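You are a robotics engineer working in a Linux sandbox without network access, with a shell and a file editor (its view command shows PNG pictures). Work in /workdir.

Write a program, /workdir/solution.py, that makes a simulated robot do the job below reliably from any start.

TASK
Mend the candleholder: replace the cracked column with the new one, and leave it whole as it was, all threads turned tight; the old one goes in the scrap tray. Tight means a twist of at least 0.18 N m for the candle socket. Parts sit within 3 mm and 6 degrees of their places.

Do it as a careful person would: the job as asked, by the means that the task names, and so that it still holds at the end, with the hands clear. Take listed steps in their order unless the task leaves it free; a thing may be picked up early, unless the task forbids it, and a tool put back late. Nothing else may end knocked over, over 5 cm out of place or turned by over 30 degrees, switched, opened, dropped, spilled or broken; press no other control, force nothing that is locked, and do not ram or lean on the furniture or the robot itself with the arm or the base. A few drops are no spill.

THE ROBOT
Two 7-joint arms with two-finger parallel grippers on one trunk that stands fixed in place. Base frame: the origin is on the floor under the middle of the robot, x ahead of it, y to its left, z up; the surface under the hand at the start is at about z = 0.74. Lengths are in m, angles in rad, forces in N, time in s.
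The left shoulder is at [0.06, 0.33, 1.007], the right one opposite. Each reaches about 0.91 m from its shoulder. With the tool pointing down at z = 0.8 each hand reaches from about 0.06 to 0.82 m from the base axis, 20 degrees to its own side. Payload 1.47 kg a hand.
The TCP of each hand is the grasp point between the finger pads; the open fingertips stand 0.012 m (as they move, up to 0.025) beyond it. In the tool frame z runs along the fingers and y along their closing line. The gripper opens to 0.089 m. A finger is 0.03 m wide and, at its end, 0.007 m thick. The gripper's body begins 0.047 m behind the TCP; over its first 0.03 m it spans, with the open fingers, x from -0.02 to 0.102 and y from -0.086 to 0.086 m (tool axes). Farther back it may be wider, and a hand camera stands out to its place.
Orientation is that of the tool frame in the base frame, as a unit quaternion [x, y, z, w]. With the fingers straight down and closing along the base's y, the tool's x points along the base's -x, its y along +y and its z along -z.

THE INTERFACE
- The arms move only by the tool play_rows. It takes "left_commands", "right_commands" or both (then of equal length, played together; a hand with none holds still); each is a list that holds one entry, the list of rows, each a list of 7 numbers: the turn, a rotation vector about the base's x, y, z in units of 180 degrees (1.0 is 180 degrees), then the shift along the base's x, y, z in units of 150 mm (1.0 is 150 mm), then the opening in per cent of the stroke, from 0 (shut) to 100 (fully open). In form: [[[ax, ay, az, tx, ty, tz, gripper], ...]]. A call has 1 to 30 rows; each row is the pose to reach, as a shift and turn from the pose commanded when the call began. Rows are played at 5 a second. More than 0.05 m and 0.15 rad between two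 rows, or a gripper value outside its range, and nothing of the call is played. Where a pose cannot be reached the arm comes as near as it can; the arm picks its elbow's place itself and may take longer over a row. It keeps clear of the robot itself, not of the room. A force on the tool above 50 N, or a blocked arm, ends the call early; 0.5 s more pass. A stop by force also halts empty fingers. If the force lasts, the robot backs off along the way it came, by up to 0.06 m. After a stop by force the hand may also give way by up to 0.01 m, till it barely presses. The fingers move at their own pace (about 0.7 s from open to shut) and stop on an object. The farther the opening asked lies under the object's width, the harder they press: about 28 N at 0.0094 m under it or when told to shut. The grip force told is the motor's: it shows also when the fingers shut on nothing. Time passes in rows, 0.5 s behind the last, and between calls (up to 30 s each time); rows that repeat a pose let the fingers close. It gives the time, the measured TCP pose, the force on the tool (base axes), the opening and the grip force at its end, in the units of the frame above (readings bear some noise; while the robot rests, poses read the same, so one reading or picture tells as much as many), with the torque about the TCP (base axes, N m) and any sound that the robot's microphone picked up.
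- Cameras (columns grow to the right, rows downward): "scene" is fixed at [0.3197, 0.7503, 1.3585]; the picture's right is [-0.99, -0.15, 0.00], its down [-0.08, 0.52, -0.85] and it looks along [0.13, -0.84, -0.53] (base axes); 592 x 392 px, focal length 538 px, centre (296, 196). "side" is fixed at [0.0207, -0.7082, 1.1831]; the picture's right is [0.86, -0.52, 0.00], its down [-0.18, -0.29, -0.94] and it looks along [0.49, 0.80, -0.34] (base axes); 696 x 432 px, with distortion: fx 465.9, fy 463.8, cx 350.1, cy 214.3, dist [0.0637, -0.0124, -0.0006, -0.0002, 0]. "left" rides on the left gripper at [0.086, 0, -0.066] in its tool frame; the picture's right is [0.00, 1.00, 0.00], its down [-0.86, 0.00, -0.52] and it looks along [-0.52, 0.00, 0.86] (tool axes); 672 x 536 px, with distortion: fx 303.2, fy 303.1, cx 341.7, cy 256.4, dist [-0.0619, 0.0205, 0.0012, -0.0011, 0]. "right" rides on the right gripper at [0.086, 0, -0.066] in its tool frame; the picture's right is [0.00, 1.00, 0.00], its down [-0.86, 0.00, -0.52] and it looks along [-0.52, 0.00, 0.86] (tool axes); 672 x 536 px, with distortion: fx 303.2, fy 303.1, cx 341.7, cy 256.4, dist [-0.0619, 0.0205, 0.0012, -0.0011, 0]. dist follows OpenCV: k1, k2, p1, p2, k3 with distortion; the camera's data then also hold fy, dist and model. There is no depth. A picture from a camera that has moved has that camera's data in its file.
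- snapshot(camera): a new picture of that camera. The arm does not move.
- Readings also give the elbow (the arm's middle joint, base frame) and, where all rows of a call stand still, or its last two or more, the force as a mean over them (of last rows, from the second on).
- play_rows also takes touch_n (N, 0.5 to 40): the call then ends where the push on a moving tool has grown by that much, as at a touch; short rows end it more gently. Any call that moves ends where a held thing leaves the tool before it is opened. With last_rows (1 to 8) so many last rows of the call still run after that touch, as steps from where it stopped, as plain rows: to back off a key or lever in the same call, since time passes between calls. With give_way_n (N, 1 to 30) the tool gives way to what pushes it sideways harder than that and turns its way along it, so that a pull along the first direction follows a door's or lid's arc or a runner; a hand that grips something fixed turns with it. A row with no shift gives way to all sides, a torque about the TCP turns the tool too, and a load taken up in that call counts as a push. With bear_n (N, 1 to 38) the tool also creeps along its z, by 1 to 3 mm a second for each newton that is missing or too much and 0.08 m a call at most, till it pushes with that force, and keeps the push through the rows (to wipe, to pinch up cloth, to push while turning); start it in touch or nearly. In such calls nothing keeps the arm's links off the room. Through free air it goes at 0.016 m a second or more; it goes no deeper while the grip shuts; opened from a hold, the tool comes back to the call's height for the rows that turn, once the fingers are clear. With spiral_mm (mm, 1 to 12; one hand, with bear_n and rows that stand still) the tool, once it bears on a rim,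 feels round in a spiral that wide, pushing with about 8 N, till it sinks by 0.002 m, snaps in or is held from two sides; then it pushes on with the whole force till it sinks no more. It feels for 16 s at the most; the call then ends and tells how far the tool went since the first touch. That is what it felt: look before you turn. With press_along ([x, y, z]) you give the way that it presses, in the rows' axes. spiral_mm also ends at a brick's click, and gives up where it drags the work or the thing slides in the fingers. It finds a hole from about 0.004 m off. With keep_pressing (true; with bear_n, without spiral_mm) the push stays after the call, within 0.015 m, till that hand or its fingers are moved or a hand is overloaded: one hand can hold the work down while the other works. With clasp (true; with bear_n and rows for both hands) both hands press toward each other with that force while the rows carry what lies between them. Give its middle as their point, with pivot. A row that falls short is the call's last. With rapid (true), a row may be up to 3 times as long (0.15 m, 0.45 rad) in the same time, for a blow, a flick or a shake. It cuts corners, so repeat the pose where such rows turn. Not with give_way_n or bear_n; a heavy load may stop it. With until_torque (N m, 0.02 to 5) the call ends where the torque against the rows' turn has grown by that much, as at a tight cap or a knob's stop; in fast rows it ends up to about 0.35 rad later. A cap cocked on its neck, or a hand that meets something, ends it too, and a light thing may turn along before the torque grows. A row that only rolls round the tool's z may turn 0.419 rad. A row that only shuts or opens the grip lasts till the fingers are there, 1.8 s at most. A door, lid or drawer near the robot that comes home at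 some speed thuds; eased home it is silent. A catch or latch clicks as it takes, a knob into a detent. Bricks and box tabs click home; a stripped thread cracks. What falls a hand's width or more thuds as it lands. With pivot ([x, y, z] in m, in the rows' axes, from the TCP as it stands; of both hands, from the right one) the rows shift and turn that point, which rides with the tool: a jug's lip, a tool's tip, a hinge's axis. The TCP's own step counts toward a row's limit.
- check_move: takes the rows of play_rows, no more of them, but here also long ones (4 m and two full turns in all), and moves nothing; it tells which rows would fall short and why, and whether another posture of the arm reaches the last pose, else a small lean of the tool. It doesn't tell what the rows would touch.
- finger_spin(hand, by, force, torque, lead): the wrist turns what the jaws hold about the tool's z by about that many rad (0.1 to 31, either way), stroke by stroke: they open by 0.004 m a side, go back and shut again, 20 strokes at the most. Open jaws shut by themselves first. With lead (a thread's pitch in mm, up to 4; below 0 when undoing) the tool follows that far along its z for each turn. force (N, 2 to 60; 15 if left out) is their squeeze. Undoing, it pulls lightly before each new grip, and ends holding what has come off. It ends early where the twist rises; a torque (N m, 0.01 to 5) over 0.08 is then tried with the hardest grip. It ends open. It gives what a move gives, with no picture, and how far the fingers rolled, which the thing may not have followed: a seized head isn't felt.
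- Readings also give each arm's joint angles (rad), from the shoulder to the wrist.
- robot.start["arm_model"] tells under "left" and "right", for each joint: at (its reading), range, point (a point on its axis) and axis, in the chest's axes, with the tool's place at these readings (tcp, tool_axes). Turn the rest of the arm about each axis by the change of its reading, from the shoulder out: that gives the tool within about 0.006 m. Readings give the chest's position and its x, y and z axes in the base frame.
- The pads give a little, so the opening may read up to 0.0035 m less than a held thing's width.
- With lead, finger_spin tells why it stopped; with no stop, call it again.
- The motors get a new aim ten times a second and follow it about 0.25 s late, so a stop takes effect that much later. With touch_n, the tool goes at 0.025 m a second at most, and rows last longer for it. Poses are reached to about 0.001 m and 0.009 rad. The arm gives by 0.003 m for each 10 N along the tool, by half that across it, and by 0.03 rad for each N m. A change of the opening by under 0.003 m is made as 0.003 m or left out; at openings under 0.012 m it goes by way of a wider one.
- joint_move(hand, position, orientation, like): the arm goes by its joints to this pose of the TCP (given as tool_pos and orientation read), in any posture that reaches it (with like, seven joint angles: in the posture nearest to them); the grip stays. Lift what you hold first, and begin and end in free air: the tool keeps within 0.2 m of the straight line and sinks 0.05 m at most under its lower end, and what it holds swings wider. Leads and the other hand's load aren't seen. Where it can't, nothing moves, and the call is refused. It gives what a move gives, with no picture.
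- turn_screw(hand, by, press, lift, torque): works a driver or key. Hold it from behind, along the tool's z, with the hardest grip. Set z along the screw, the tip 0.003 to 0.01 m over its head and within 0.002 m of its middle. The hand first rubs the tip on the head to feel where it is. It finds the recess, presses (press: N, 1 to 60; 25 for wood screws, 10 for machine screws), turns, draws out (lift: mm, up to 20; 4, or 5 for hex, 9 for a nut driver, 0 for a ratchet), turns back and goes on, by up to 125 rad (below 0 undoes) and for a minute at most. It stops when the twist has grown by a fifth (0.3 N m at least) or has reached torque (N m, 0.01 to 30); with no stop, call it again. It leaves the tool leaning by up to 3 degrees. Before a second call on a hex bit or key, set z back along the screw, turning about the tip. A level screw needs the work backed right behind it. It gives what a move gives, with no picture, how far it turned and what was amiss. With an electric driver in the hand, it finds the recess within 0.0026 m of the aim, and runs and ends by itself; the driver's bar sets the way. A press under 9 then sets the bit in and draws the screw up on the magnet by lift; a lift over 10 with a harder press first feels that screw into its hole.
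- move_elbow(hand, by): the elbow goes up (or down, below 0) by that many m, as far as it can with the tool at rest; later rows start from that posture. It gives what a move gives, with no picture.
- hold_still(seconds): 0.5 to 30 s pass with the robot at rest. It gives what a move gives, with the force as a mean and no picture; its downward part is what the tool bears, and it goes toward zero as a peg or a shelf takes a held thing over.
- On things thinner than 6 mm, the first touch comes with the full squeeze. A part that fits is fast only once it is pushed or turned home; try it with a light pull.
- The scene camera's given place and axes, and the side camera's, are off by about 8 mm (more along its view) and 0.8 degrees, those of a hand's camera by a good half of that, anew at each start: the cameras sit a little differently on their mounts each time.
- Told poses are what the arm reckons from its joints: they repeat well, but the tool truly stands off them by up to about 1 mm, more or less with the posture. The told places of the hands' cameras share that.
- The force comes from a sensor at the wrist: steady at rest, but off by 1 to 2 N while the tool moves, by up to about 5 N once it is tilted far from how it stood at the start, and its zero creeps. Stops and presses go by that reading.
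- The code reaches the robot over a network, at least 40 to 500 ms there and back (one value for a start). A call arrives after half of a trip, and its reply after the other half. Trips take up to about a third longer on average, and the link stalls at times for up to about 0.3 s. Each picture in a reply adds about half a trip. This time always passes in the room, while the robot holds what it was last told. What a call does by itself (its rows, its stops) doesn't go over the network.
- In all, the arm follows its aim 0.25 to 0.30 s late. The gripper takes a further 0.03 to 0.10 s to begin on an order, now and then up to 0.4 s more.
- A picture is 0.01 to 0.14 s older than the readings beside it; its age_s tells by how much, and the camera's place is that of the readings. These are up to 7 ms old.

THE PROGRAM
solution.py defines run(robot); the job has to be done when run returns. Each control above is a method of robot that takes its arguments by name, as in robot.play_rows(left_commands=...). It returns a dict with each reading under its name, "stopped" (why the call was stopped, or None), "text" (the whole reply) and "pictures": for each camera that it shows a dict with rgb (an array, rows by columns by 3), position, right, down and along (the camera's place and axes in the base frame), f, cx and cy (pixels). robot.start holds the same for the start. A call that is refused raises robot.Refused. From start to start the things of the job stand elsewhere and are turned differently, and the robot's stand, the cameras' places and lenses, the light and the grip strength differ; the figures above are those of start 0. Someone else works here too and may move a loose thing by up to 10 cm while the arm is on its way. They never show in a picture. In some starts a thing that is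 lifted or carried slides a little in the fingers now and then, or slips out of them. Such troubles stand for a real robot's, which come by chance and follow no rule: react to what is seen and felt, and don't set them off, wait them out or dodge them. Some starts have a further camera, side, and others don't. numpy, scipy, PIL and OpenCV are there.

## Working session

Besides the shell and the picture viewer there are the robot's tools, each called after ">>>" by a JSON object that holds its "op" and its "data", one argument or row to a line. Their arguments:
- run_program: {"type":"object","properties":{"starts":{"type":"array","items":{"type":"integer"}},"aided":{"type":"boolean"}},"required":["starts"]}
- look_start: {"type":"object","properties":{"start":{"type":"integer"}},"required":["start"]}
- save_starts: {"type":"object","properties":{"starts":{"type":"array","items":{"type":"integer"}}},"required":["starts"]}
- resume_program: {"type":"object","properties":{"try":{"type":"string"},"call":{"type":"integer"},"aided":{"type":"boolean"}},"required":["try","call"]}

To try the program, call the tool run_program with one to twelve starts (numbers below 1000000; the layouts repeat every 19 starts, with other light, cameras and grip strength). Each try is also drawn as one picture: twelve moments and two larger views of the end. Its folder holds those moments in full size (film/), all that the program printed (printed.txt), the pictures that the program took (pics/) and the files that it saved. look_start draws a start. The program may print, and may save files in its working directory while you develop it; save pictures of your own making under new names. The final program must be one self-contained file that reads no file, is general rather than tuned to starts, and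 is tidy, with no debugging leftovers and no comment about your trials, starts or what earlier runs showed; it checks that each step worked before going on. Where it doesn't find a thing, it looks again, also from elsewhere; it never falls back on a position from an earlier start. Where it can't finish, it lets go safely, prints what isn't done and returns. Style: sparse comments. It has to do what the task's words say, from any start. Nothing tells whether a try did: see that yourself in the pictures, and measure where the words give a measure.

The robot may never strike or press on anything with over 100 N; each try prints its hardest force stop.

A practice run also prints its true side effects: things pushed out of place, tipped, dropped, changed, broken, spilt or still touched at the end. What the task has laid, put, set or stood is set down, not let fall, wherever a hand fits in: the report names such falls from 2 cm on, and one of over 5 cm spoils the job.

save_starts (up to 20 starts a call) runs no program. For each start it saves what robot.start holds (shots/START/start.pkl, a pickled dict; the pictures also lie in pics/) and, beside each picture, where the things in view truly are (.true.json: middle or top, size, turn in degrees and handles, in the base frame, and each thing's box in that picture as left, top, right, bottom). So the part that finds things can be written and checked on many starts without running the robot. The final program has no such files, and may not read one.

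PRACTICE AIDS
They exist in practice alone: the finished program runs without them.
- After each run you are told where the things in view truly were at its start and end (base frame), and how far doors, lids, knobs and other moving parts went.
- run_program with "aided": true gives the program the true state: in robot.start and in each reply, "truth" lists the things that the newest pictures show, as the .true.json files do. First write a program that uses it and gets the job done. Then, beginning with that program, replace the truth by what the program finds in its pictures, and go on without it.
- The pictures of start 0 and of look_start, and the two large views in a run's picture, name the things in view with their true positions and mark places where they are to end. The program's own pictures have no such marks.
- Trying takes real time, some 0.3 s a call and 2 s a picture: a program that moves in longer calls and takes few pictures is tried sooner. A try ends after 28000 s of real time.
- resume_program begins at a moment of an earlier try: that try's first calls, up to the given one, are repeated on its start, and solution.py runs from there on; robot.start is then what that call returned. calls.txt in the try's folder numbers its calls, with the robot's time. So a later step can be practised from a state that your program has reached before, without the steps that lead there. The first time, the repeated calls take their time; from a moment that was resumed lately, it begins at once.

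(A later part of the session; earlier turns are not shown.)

View /workdir/v/m_scene0.jpg

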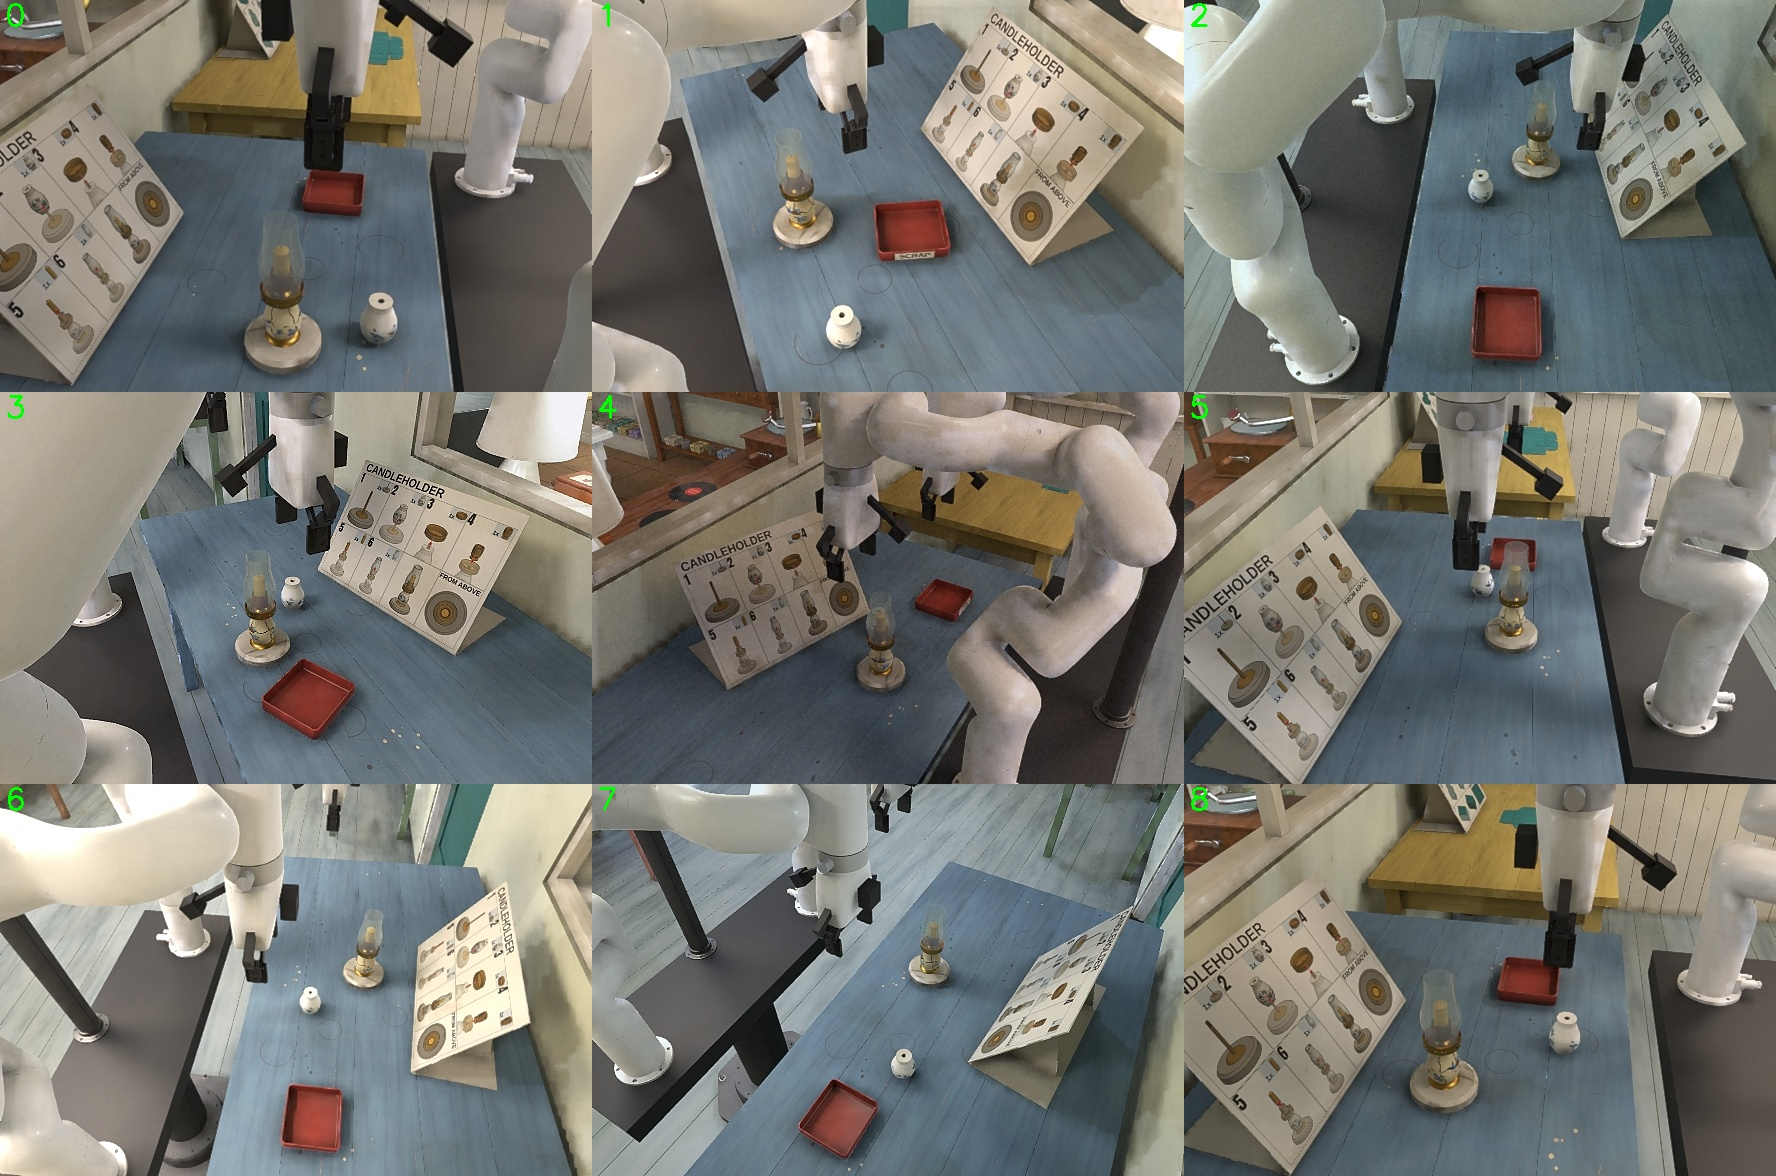

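View /workdir/v/m_scene1.jpg

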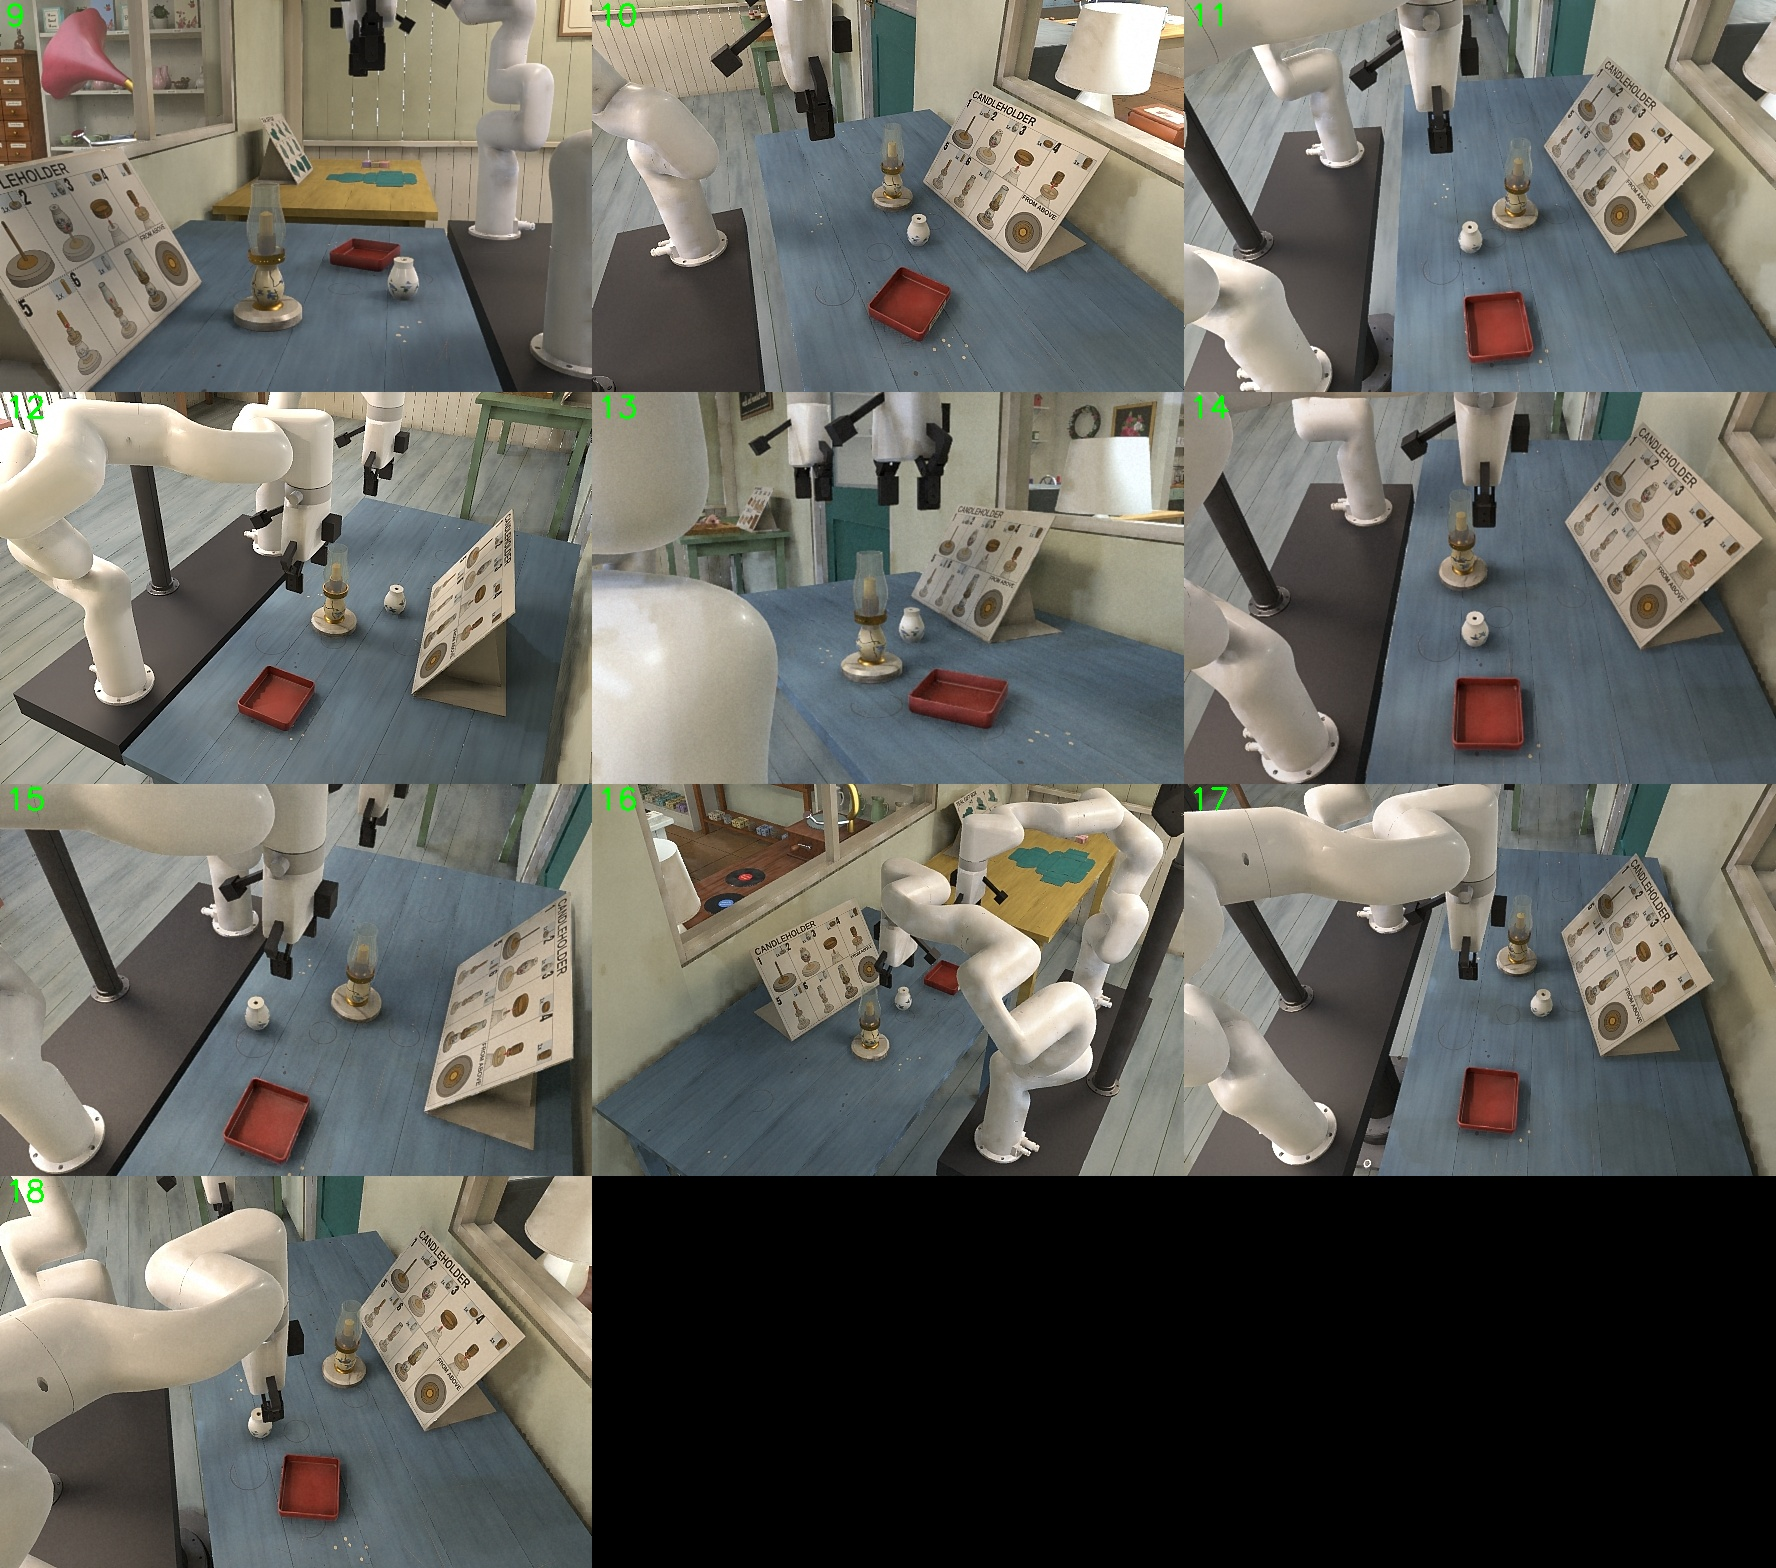

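View /workdir/v/m_left0.jpg

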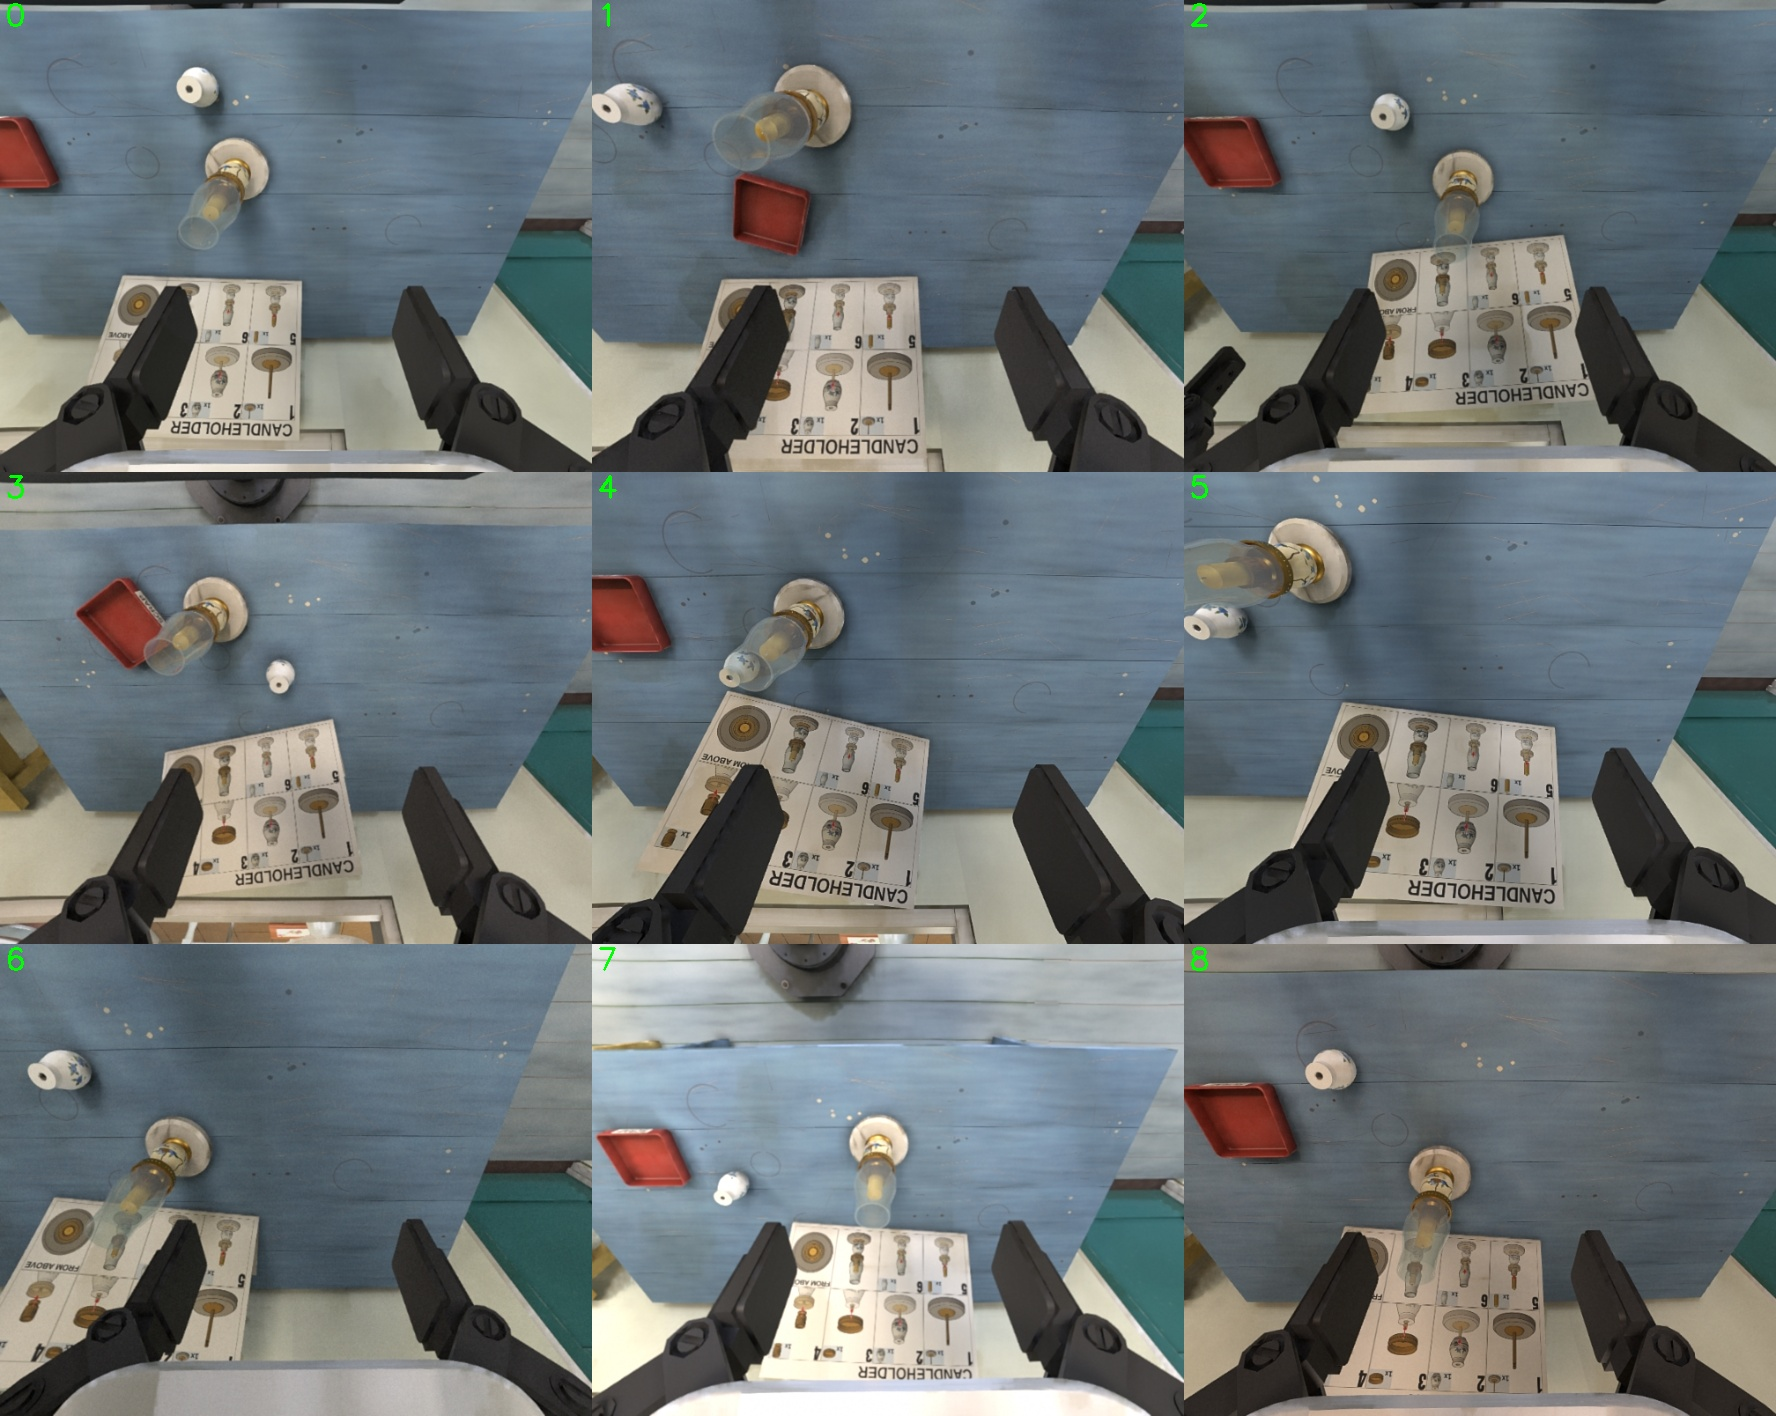

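```bash
cd /workdir; cat > lib0.py <<'E'
import numpy as np, cv2, pickle
from scipy.spatial.transform import Rotation as Rot
DOWN=Rot.from_quat([0,1,0,0])
def ori(yaw=0.,pitch=0.):
    # pitch>0: fingers lean toward the heading
    return Rot.from_euler('z',yaw)*Rot.from_euler('y',-pitch)*DOWN
class Arm:
    def __init__(s,B,h):
        s.B=B;s.h=h;s.grip=100.
    @property
    def p(s): return np.array(s.B.last[s.h+'_tool_pos'])
    @property
    def R(s): return Rot.from_quat(s.B.last[s.h+'_orientation'])
    @property
    def w(s): return s.B.last[s.h+'_gripper_width']
    def rows(s,rows,**k):
        return s.B.call('play_rows',**{s.h+'_commands':[rows]},**k)
    def go(s,p,R=None,step=0.04,astep=0.14,hold=0,**k):
        for _ in range(5):
            d=np.array(p)-s.p; rv=((R if R is not None else s.R)*s.R.inv()).as_rotvec() if R is not None else np.zeros(3)
            n=max(1,int(np.ceil(max(np.linalg.norm(d)/step,np.linalg.norm(rv)/astep))))
            m=min(n,30-hold)
            rows=[[*(rv*i/n/np.pi),*(d*i/n/.15),s.grip] for i in range(1,m+1)]
            rows+=[rows[-1]]*hold
            r=s.rows([[float(x) for x in q] for q in rows],**k)
            if m==n or r['stopped']: return r
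        return r
    def jaw(s,w,n=1):
        s.grip=float(np.clip(w/0.089*100,0,100))
        return s.rows([[0,0,0,0,0,0,s.grip]]*n)
class Bot:
    def __init__(s,robot):
        s.robot=robot;s.last=dict(robot.start);s.L=Arm(s,'left');s.R=Arm(s,'right');s.n=0;s.verbose=True
        for a in (s.L,s.R):
            if s.last[a.h+'_grip_force']>3: a.grip=0.
    def call(s,name,**k):
        r=getattr(s.robot,name)(**k); s.last.update(r)
        if s.verbose and name!='snapshot':
            h=k.get('hand') or ('left' if 'left_commands' in k else 'right' if 'right_commands' in k else 'left')
            ex=[l for l in r['text'].split('\n') if not l.startswith(('left_','right_','chest','t:'))]
            print(name,h,'t',r.get('t'),'p',r.get(h+'_tool_pos'),'F',r.get(h+'_ft_force'),'T',r.get(h+'_ft_torque'),'w',r.get(h+'_gripper_width'),r.get(h+'_grip_force'),r['stopped'] or '',ex or '')
        return r
    def snap(s,cam,tag=''):
        r=s.call('snapshot',camera=cam); p=r['pictures'][cam]
        d=dict(p); d['truth']=r.get('truth'); d['read']={k:v for k,v in s.last.items() if k.startswith(('left_','right_'))}
        pickle.dump(d,open(f'snap_{s.n:02d}_{cam}_{tag}.pkl','wb')); s.n+=1
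        return p
    def truth(s,name):
        for t in s.last['truth']:
            if t['name']==name: return t
def lookpose(target,dist,yaw,pitch):
    R=ori(yaw,pitch); al=R.apply([-0.518,0,0.855]); c=np.array(target)-al*dist
    return c-R.apply([0.086,0,-0.066]),R
E
cat > e1.py <<'E'
def run(robot):
    B=Bot(robot);L=B.L
    print(robot.start['truth'])
    c=np.array(B.truth('marble foot')['centre']);
    r=L.go(L.p+[0,0,0.01]); print(r['text']); print(r.keys(), r['pictures'].keys())
    B.R.go([0.3,-0.3,1.1])
    L.go(*lookpose([0.75,0.15,0.87],0.33,0,0.5)); r=B.snap('left','leaf')
    L.go([0.3,0.3,1.15],ori(0,0))
    p,R=lookpose([c[0],c[1],0.85],0.25,-np.pi/2,0.7); L.go(p+[0,0,0.15],R); L.go(p,R); B.snap('left','side')
    p,R=lookpose([c[0],c[1],0.85],0.22,-np.pi/2,1.0);  L.go(p,R); B.snap('left','side')
    p,R=lookpose([c[0],c[1],0.80],0.2,-np.pi/2,0.9);  L.go(p,R); B.snap('left','side')
    L.go(L.p+[0,0,0.2],ori(-np.pi/2,0))
    L.go([c[0],c[1],1.02],ori(-np.pi/2,0)); B.snap('left','top')
    L.go([c[0],c[1],1.02],ori(0,0)); B.snap('left','top')
    r=B.call('snapshot',camera='scene'); print(r.keys(), r['text'])
E
cat lib0.py e1.py > solution.py
```

```text
(no output)
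```

>>> {"op": "run_program", "data": {
  "starts": [0],
  "aided": true
}}

```text
start 0: the program ran to its end; ended at 22 s after 18 calls; force stops 0; side effects: none; picture: runs/002_start0/film.png
truly, at the start (base frame, m): marble foot middle [0.417, 0.191, 0.796], turned -71.0 degrees; new column middle [0.281, 0.152, 0.775], turned 31.0 degrees; brass gallery middle [0.417, 0.191, 0.846], turned -71.0 degrees; beeswax stub middle [0.417, 0.191, 0.889], turned -71.0 degrees; glass chimney middle [0.417, 0.191, 0.902], turned -71.0 degrees; candle socket middle [0.417, 0.191, 0.862], turned -71.0 degrees; cracked column middle [0.417, 0.191, 0.803], turned -71.0 degrees; lamp scrap top [0.38, -0.22, 0.744], turned -90.0 degrees; scrap tray middle [0.38, -0.22, 0.754], turned -90.0 degrees
truly, at the end (base frame, m): marble foot middle [0.417, 0.191, 0.796], turned -71.0 degrees; new column middle [0.281, 0.152, 0.775], turned 31.0 degrees; brass gallery middle [0.417, 0.191, 0.846], turned -71.0 degrees; beeswax stub middle [0.417, 0.191, 0.889], turned -71.0 degrees; glass chimney middle [0.417, 0.191, 0.902], turned -71.0 degrees; candle socket middle [0.417, 0.191, 0.862], turned -71.0 degrees; cracked column middle [0.417, 0.191, 0.803], turned -71.0 degrees; lamp scrap top [0.38, -0.22, 0.744], turned -90.0 degrees; scrap tray middle [0.38, -0.22, 0.754], turned -90.0 degrees; leaflet middle [0.775, 0.093, 0.873], turned -92.0 degrees
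s left t 5.7 p [0.5719, 0.15, 1.02] F [-1.7, -0.7, -1.5] T [0.09, -0.32, 0.04] w 0.0888 0.1  ["left joints allow a turn about the tool's z of: [1.047, -5.585]"]
play_rows left t 8.5 p [0.3002, 0.3, 1.1496] F [-0.3, -0.1, 0.0] T [0.01, -0.03, -0.01] w 0.0888 0.1  ["left joints allow a turn about the tool's z of: [1.745, -6.283]"]
play_rows left t 11.5 p [0.3944, 0.3148, 1.0985] F [-0.3, -0.6, -0.6] T [0.04, -0.06, 0.03] w 0.0888 0.1  ['left hand out of reach, approached as far as the arm can: row 11 (row 11: joint 2, 7 at its end (1 is at the shoulder); short by 0.006 m and 0.07 rad)', "left joints allow a turn about the tool's z of: [0.0, -6.283]"]
play_rows left t 12.4 p [0.3941, 0.3152, 1.0988] F [-0.2, -0.6, -0.6] T [0.04, -0.05, 0.02] w 0.0888 0.0  ['left hand out of reach, approached as far as the arm can: row 1 (row 1: joint 2, 7 at its end (1 is at the shoulder); short by 0.033 m and 0.07 rad)', "left joints allow a turn about the tool's z of: [0.0, -6.283]"]
play_rows left t 13.6 p [0.3941, 0.3152, 1.0988] F [-0.3, -0.6, -0.8] T [0.03, -0.05, 0.02] w 0.0888 0.1  ['left hand out of reach, approached as far as the arm can: row 1 (row 1: joint 2, 7 at its end (1 is at the shoulder); short by 0.034 m and 0.087 rad)', "left joints allow a turn about the tool's z of: [0.0, -6.283]"]
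play_rows left t 14.8 p [0.3944, 0.3142, 1.0979] F [-0.5, -0.7, -0.6] T [0.05, -0.07, 0.04] w 0.0888 0.0  ['left hand out of reach, approached as far as the arm can: row 1 (row 1: joint 2, 7 at its end (1 is at the shoulder); short by 0.035 m and 0.07 rad)', "left joints allow a turn about the tool's z of: [0.0, -6.283]"]
play_rows left t 16.3 p [0.3941, 0.3143, 1.2075] F [-0.1, -0.8, -0.1] T [0.12, -0.03, -0.01] w 0.0888 0.0  ["left hand out of reach, approached as far as the arm can: row 3 (row 3: the arm would meet the robot's body; short by 0.011 m and 0.035 rad)", "left joints allow a turn about the tool's z of: [0.0, -6.283]"]
play_rows left t 18.1 p [0.41, 0.2268, 1.0739] F [-0.3, -0.1, -0.3] T [0.01, -0.03, 0.0] w 0.0888 0.1  ["left hand out of reach, approached as far as the arm can: row 5 (row 5: the arm would meet the robot's body; short by 0.028 m and 0.035 rad)", "left joints allow a turn about the tool's z of: [0.0, -6.283]"]
play_rows left t 21.2 p [0.4171, 0.1912, 1.0199] F [-0.3, -0.2, -0.2] T [0.04, -0.05, 0.0] w 0.0888 0.1  ["left joints allow a turn about the tool's z of: [1.396, -5.585]"]
dict_keys(['stopped', 'text', 'taken', 'truth', 'pictures']) taken
```

```bash
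cd /workdir; ls runs/002_start0 runs/002_start0/*/; head -c 5000 runs/002_start0/printed.txt | tail -c 3600; cat runs/002_start0/calls.txt | cut -c1-200
```

```text
runs/002_start0:
calls.txt
film
film.png
pics
printed.txt
snap_00_left_leaf.pkl
snap_01_left_side.pkl
snap_02_left_side.pkl
snap_03_left_side.pkl
snap_04_left_top.pkl
snap_05_left_top.pkl
solution.py

runs/002_start0/film/:
00_0s.png
01_0s.png
02_6s.png
03_6s.png
04_12s.png
05_12s.png
06_18s.png
07_18s.png
08_22s.png
09_22s.png
10_22s.png
11_22s.png

runs/002_start0/pics/:
000_left.json
000_left.png
000_right.json
000_right.png
000_scene.json
000_scene.png
000_side.json
000_side.png
005_left.json
005_left.png
010_left.json
010_left.png
012_left.json
012_left.png
014_left.json
014_left.png
018_left.json
018_left.png
020_left.json
020_left.png
021_scene.json
021_scene.png
6.283]"]
t: 0.9
left_tool_pos: [0.3503, 0.3024, 1.1527]
left_orientation: [0.001, 1.0, 0.0, 0.001]
left_ft_force: [-0.1, -0.3, 0.0]
left_ft_torque: [0.05, -0.01, 0.01]
left_gripper_width: 0.0888
left_grip_force: 0.1
left_joint angles: [1.129, -0.777, -0.565, 1.998, -0.398, 1.815, -2.539]
left_elbow: [0.0109, 0.499, 1.2472]
right_tool_pos: [0.3838, -0.0758, 1.0729]
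right_orientation: [0.0, 1.0, 0.0, 0.0]
right_ft_force: [0.0, -0.2, 0.0]
right_ft_torque: [0.04, 0.01, 0.0]
right_gripper_width: 0.0888
right_grip_force: 0.0
right_joint angles: [0.735, -0.227, -0.061, 1.976, -0.014, 1.393, -2.463]
right_elbow: [0.051, -0.342, 1.304]
left joints allow a turn about the tool's z of: [1.571, -6.283]
chest position: [0.0001, -0.0, 1.0069]
chest axes: [[1.0, 0.0, 0.0], [0.0, 1.0, 0.0], [0.0, 0.0, 1.0]]
dict_keys(['stopped', 'text', 't', 'left_tool_pos', 'left_orientation', 'left_ft_force', 'left_ft_torque', 'left_gripper_width', 'left_grip_force', 'left_joint angles', 'left_elbow', 'right_tool_pos', 'right_orientation', 'right_ft_force', 'right_ft_torque', 'right_gripper_width', 'right_grip_force', 'right_joint angles', 'right_elbow', "left joints allow a turn about the tool's z of", 'chest position', 'chest axes', 'truth', 'pictures']) dict_keys([])
play_rows right t 3.2 p [0.2998, -0.3001, 1.1003] F [0.2, 0.2, 0.1] T [-0.03, 0.03, 0.0] w 0.0888 0.0  ["right joints allow a turn about the tool's z of: [6.283, -1.92]"]
play_rows left t 5.7 p [0.5719, 0.15, 1.02] F [-1.7, -0.7, -1.5] T [0.09, -0.32, 0.04] w 0.0888 0.1  ["left joints allow a turn about the tool's z of: [1.047, -5.585]"]
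play_rows left t 8.5 p [0.3002, 0.3, 1.1496] F [-0.3, -0.1, 0.0] T [0.01, -0.03, -0.01] w 0.0888 0.1  ["left joints allow a turn about the tool's z of: [1.745, -6.283]"]
play_rows left t 11.5 p [0.3944, 0.3148, 1.0985] F [-0.3, -0.6, -0.6] T [0.04, -0.06, 0.03] w 0.0888 0.1  ['left hand out of reach, approached as far as the arm can: row 11 (row 11: joint 2, 7 at its end (1 is at the shoulder); short by 0.006 m and 0.07 rad)', "left joints allow a turn about the tool's z of: [0.0, -6.283]"]
play_rows left t 12.4 p [0.3941, 0.3152, 1.0988] F [-0.2, -0.6, -0.6] T [0.04, -0.05, 0.02] w 0.0888 0.0  ['left hand out of reach, approached as far as the arm can: row 1 (row 1: joint 2, 7 at its end (1 is at the shoulder); short by 0.033 m and 0.07 rad)', "left joints allow a turn about the tool's z of: [0.0, -6.283]"]
play_rows left t 13.6 p [0.3941, 0.3152, 1.0988] F [-0.3, -0.6, -0.8] T [0.03, -0.05, 0.02] w 0.0888 0.1  ['left hand out of reach, approached as far as the arm can: row 1 (row 1: joint 2, 7 at its end (1 is at the shoulder); short by 0.034 m and 0.087 rad)', "left joints allow a turn about the tool's z of: [0.0, -6.283]"]
play_rows left t 14.8 p [0.3944, 0.3142, 1.0979] F [-0.5, -0.7, -0.6] T [0.05, -0.07, 0.04] w 0.0888 0.0  ['left hand out of reach, approached as far as the arm can: row 1 (row 1: joint 2, 7 at its end (1 is at the shoulder); short by 0.035 m and 0.07 rad)', "left joints allow a turn about the tool's z of: [0.0, -6.283]"]
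play_rows left t 16.3 p [0.3941, 0.3143, 1.2075] F [-0.1, -0.8, -0.1] T [0.12, -0.03, -0.01] w 0.0888 0.0  ["left hand out of reach, approached as far as the arm can: row 3 (row 3: the arm would meet the robot's body; short by 0.011 m and 0.035 rad)", "left joints allow a turn about the tool's z of: [0.0, -6.283]"]
play_rows left t 18.1 p [0.41, 0.2268, 1.0739] F [-0.3, -0.1, -0.3] T [0.01, -0.03, 0.0] w 0.0888 0.1  ["left hand out of reach, approached as far as the arm can: row 5 (row 5: the arm would meet the robot's body; s1 0.9 s play_rows
2 3.2 s play_rows
3 5.7 s play_rows
4 5.8 s snapshot
5 8.5 s play_rows
6 11.5 s play_rows
7 12.4 s play_rows
8 12.6 s snapshot
9 13.6 s play_rows
10 13.8 s snapshot
11 14.8 s play_rows
12 14.9 s snapshot
13 16.3 s play_rows
14 18.1 s play_rows
15 18.2 s snapshot
16 21.2 s play_rows
17 21.5 s snapshot
18 21.7 s snapshot
```

View /workdir/runs/002_start0/film.png

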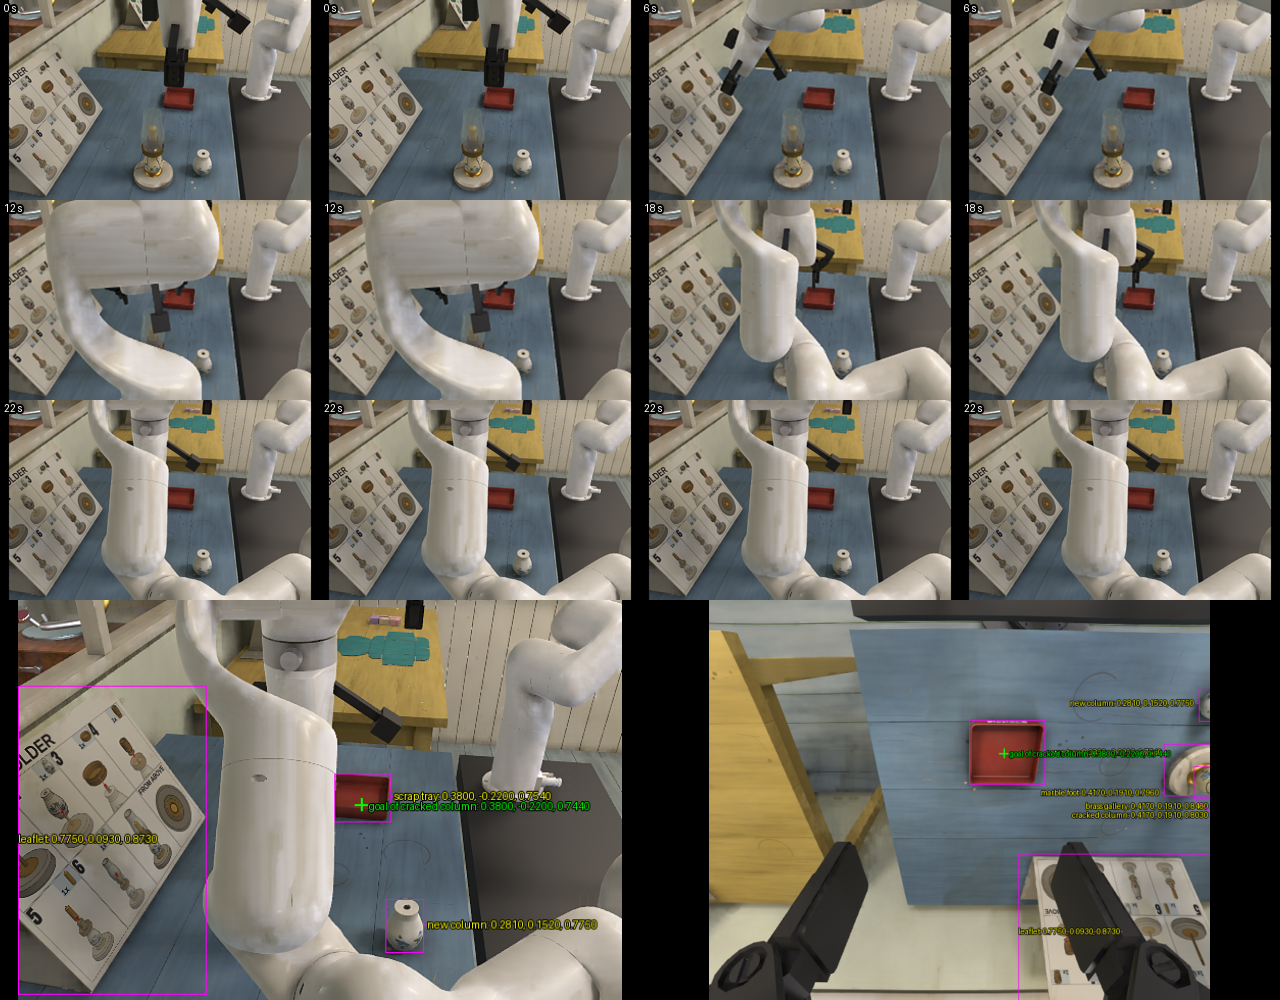

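```bash
cd /workdir; python3 -c "
import cv2,numpy as np
P='runs/002_start0/pics/'
a=cv2.imread(P+'005_left.png')[::-1,::-1]
cv2.imwrite('v/a.png',cv2.resize(a,None,fx=2,fy=2,interpolation=cv2.INTER_CUBIC))
cv2.imwrite('v/b.png',np.hstack([cv2.imread(P+f) for f in ['010_left.png','020_left.png']]))
"
```

```text
(no output)
```

View /workdir/v/a.png

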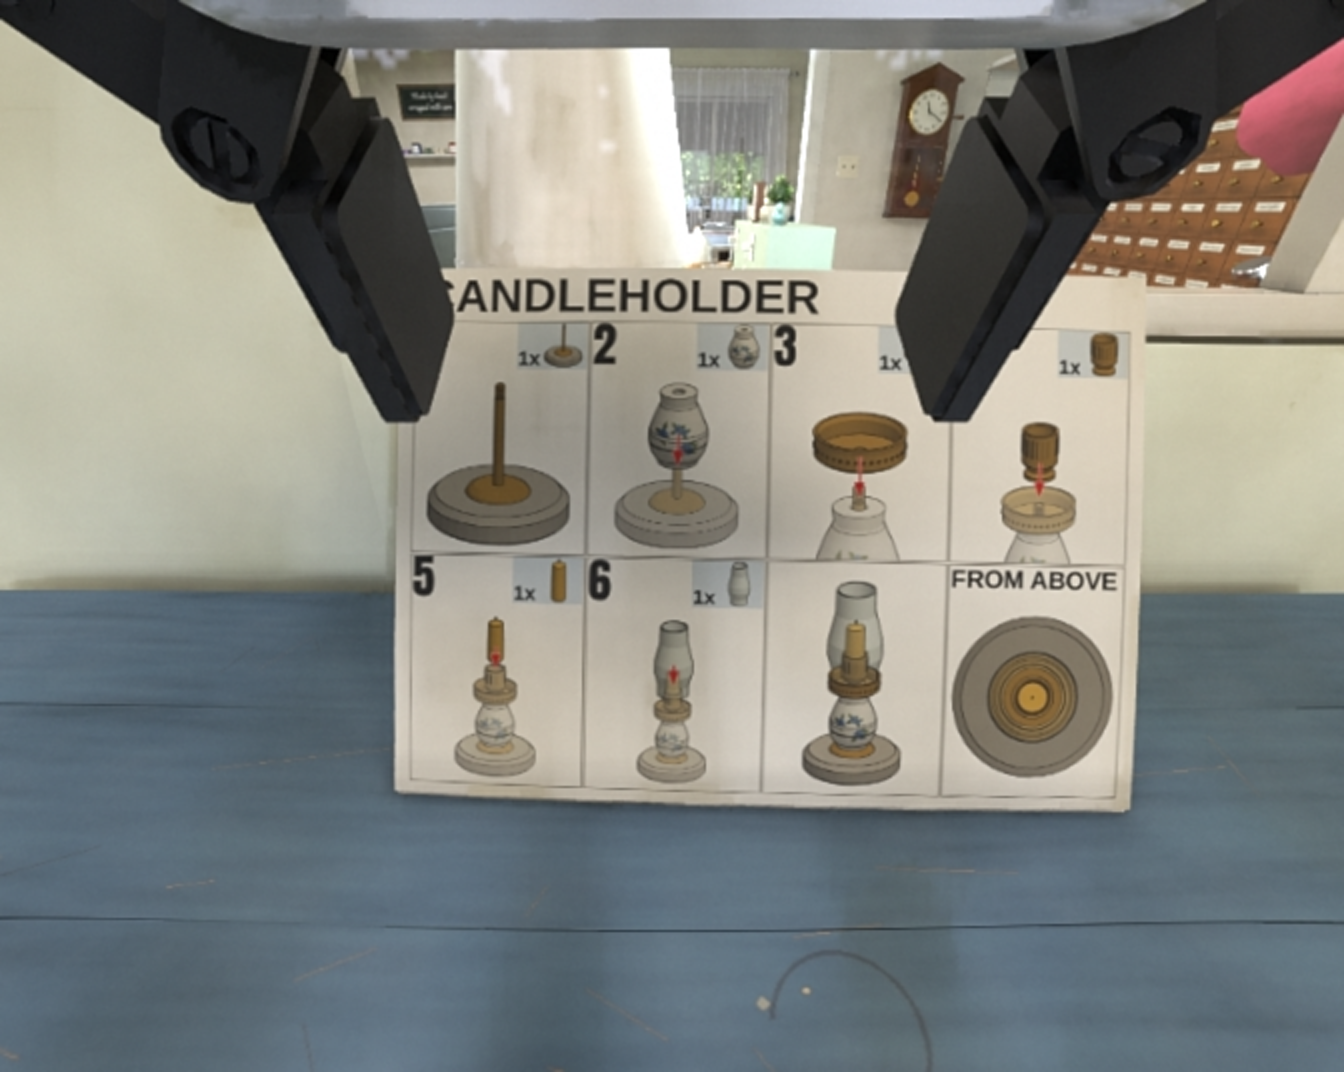

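View /workdir/v/b.png

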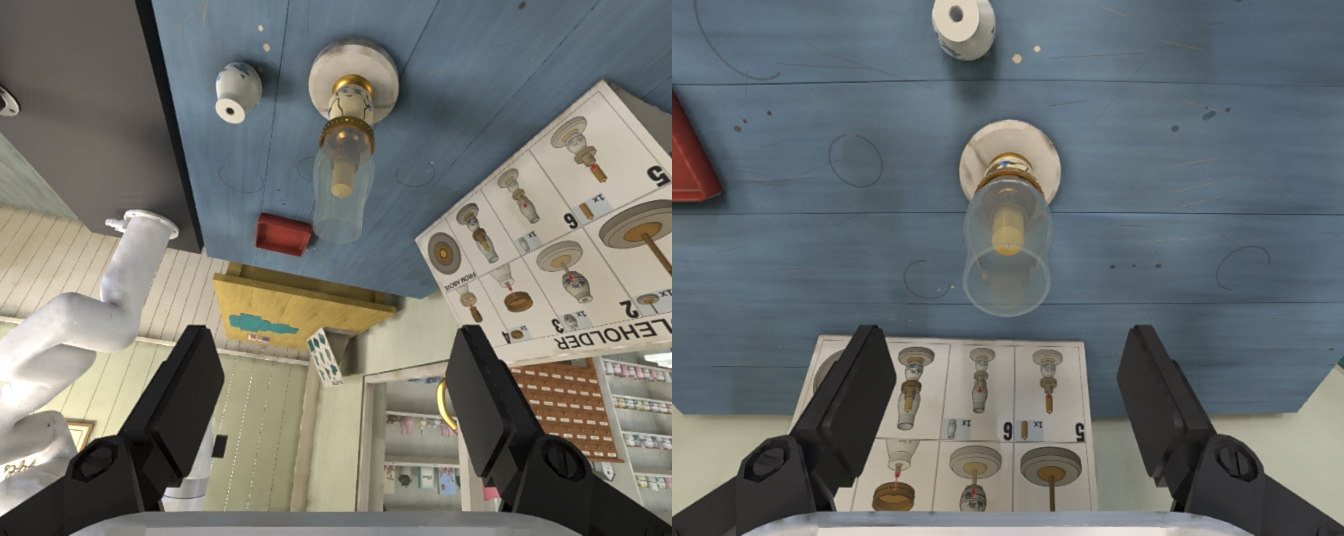

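```bash
cd /workdir; python3 - <<'E'
s=open('lib0.py').read()
s=s.replace("""if not l.startswith(('left_','right_','chest','t:'))]""","""if not l.startswith(('left_','right_','chest','t:')) and 'joints allow' not in l]""")
s=s.replace("""r.get(h+'_grip_force'),r['stopped']""","""r.get(h+'_grip_force'),'el',r.get(h+'_elbow',[0])[-1],'j7',r.get(h+'_joint angles',[0])[-1],r['stopped']""")
s=s.replace("""    def truth(s,name):""","""    def show(s,*names):
        r=s.call('snapshot',camera='scene')
        for t in r.get('truth',[]):
            if any(n in t['name'] for n in names): print('    T',t['name'],t.get('centre'),t.get('yaw'),t.get('tilt'),t.get('foot_top_z'))
    def truth(s,name):""")
open('lib0.py','w').write(s)
E
cat > e2.py <<'E'
def run(robot):
    B=Bot(robot);L=B.L
    c=np.array(B.truth('marble foot')['centre'][:2])
    B.R.go([0.3,-0.3,1.1])
    R=ori(np.pi/2)
    L.go([*c,1.03],R); B.snap('left','over')
    L.go([*c,0.945],R,step=.02); B.snap('left','at')
    L.jaw(0.0,5); B.snap('left','held')
    L.go([*c,0.96],R,step=.003);L.go([*c,1.04],R,step=.02); B.snap('left','lifted');B.show('chim','foot')
    s1=np.array([0.33,0.40]); s2=np.array([0.45,0.36])
    L.go([*s1,1.04],R); L.go([*s1,0.853],R); L.go([*s1,0.838],R,touch_n=3,step=.002)
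    L.jaw(0.089,4); B.snap('left','put'); L.go([*s1,1.0],R);B.snap('left','put');B.show('chim','foot')
    L.go([*c,1.0],R);B.snap('left','over'); L.jaw(0.05,3)
    L.go([*c,0.91],R,step=.02); B.snap('left','at')
    L.jaw(0.0,5); B.snap('left','held')
    for z in (0.912,0.915,0.92,0.93): L.go([*c,z],R,step=.002,hold=2)
    B.show('stub','foot')
    L.go([*c,0.98],R,step=.02); B.snap('left','lifted')
    L.go([*s2,0.98],R); L.go([*s2,0.80],R); L.go([*s2,0.785],R,touch_n=3,step=.002)
    L.jaw(0.05,4); B.snap('left','put'); L.go([*s2,0.96],R);B.snap('left','put');B.show('stub','foot')
    L.go([*c,0.96],R);B.snap('left','over')
    L.go([*c,0.88],R,step=.02); B.snap('left','at')
E
cat lib0.py e2.py > solution.py
```

```text
(no output)
```

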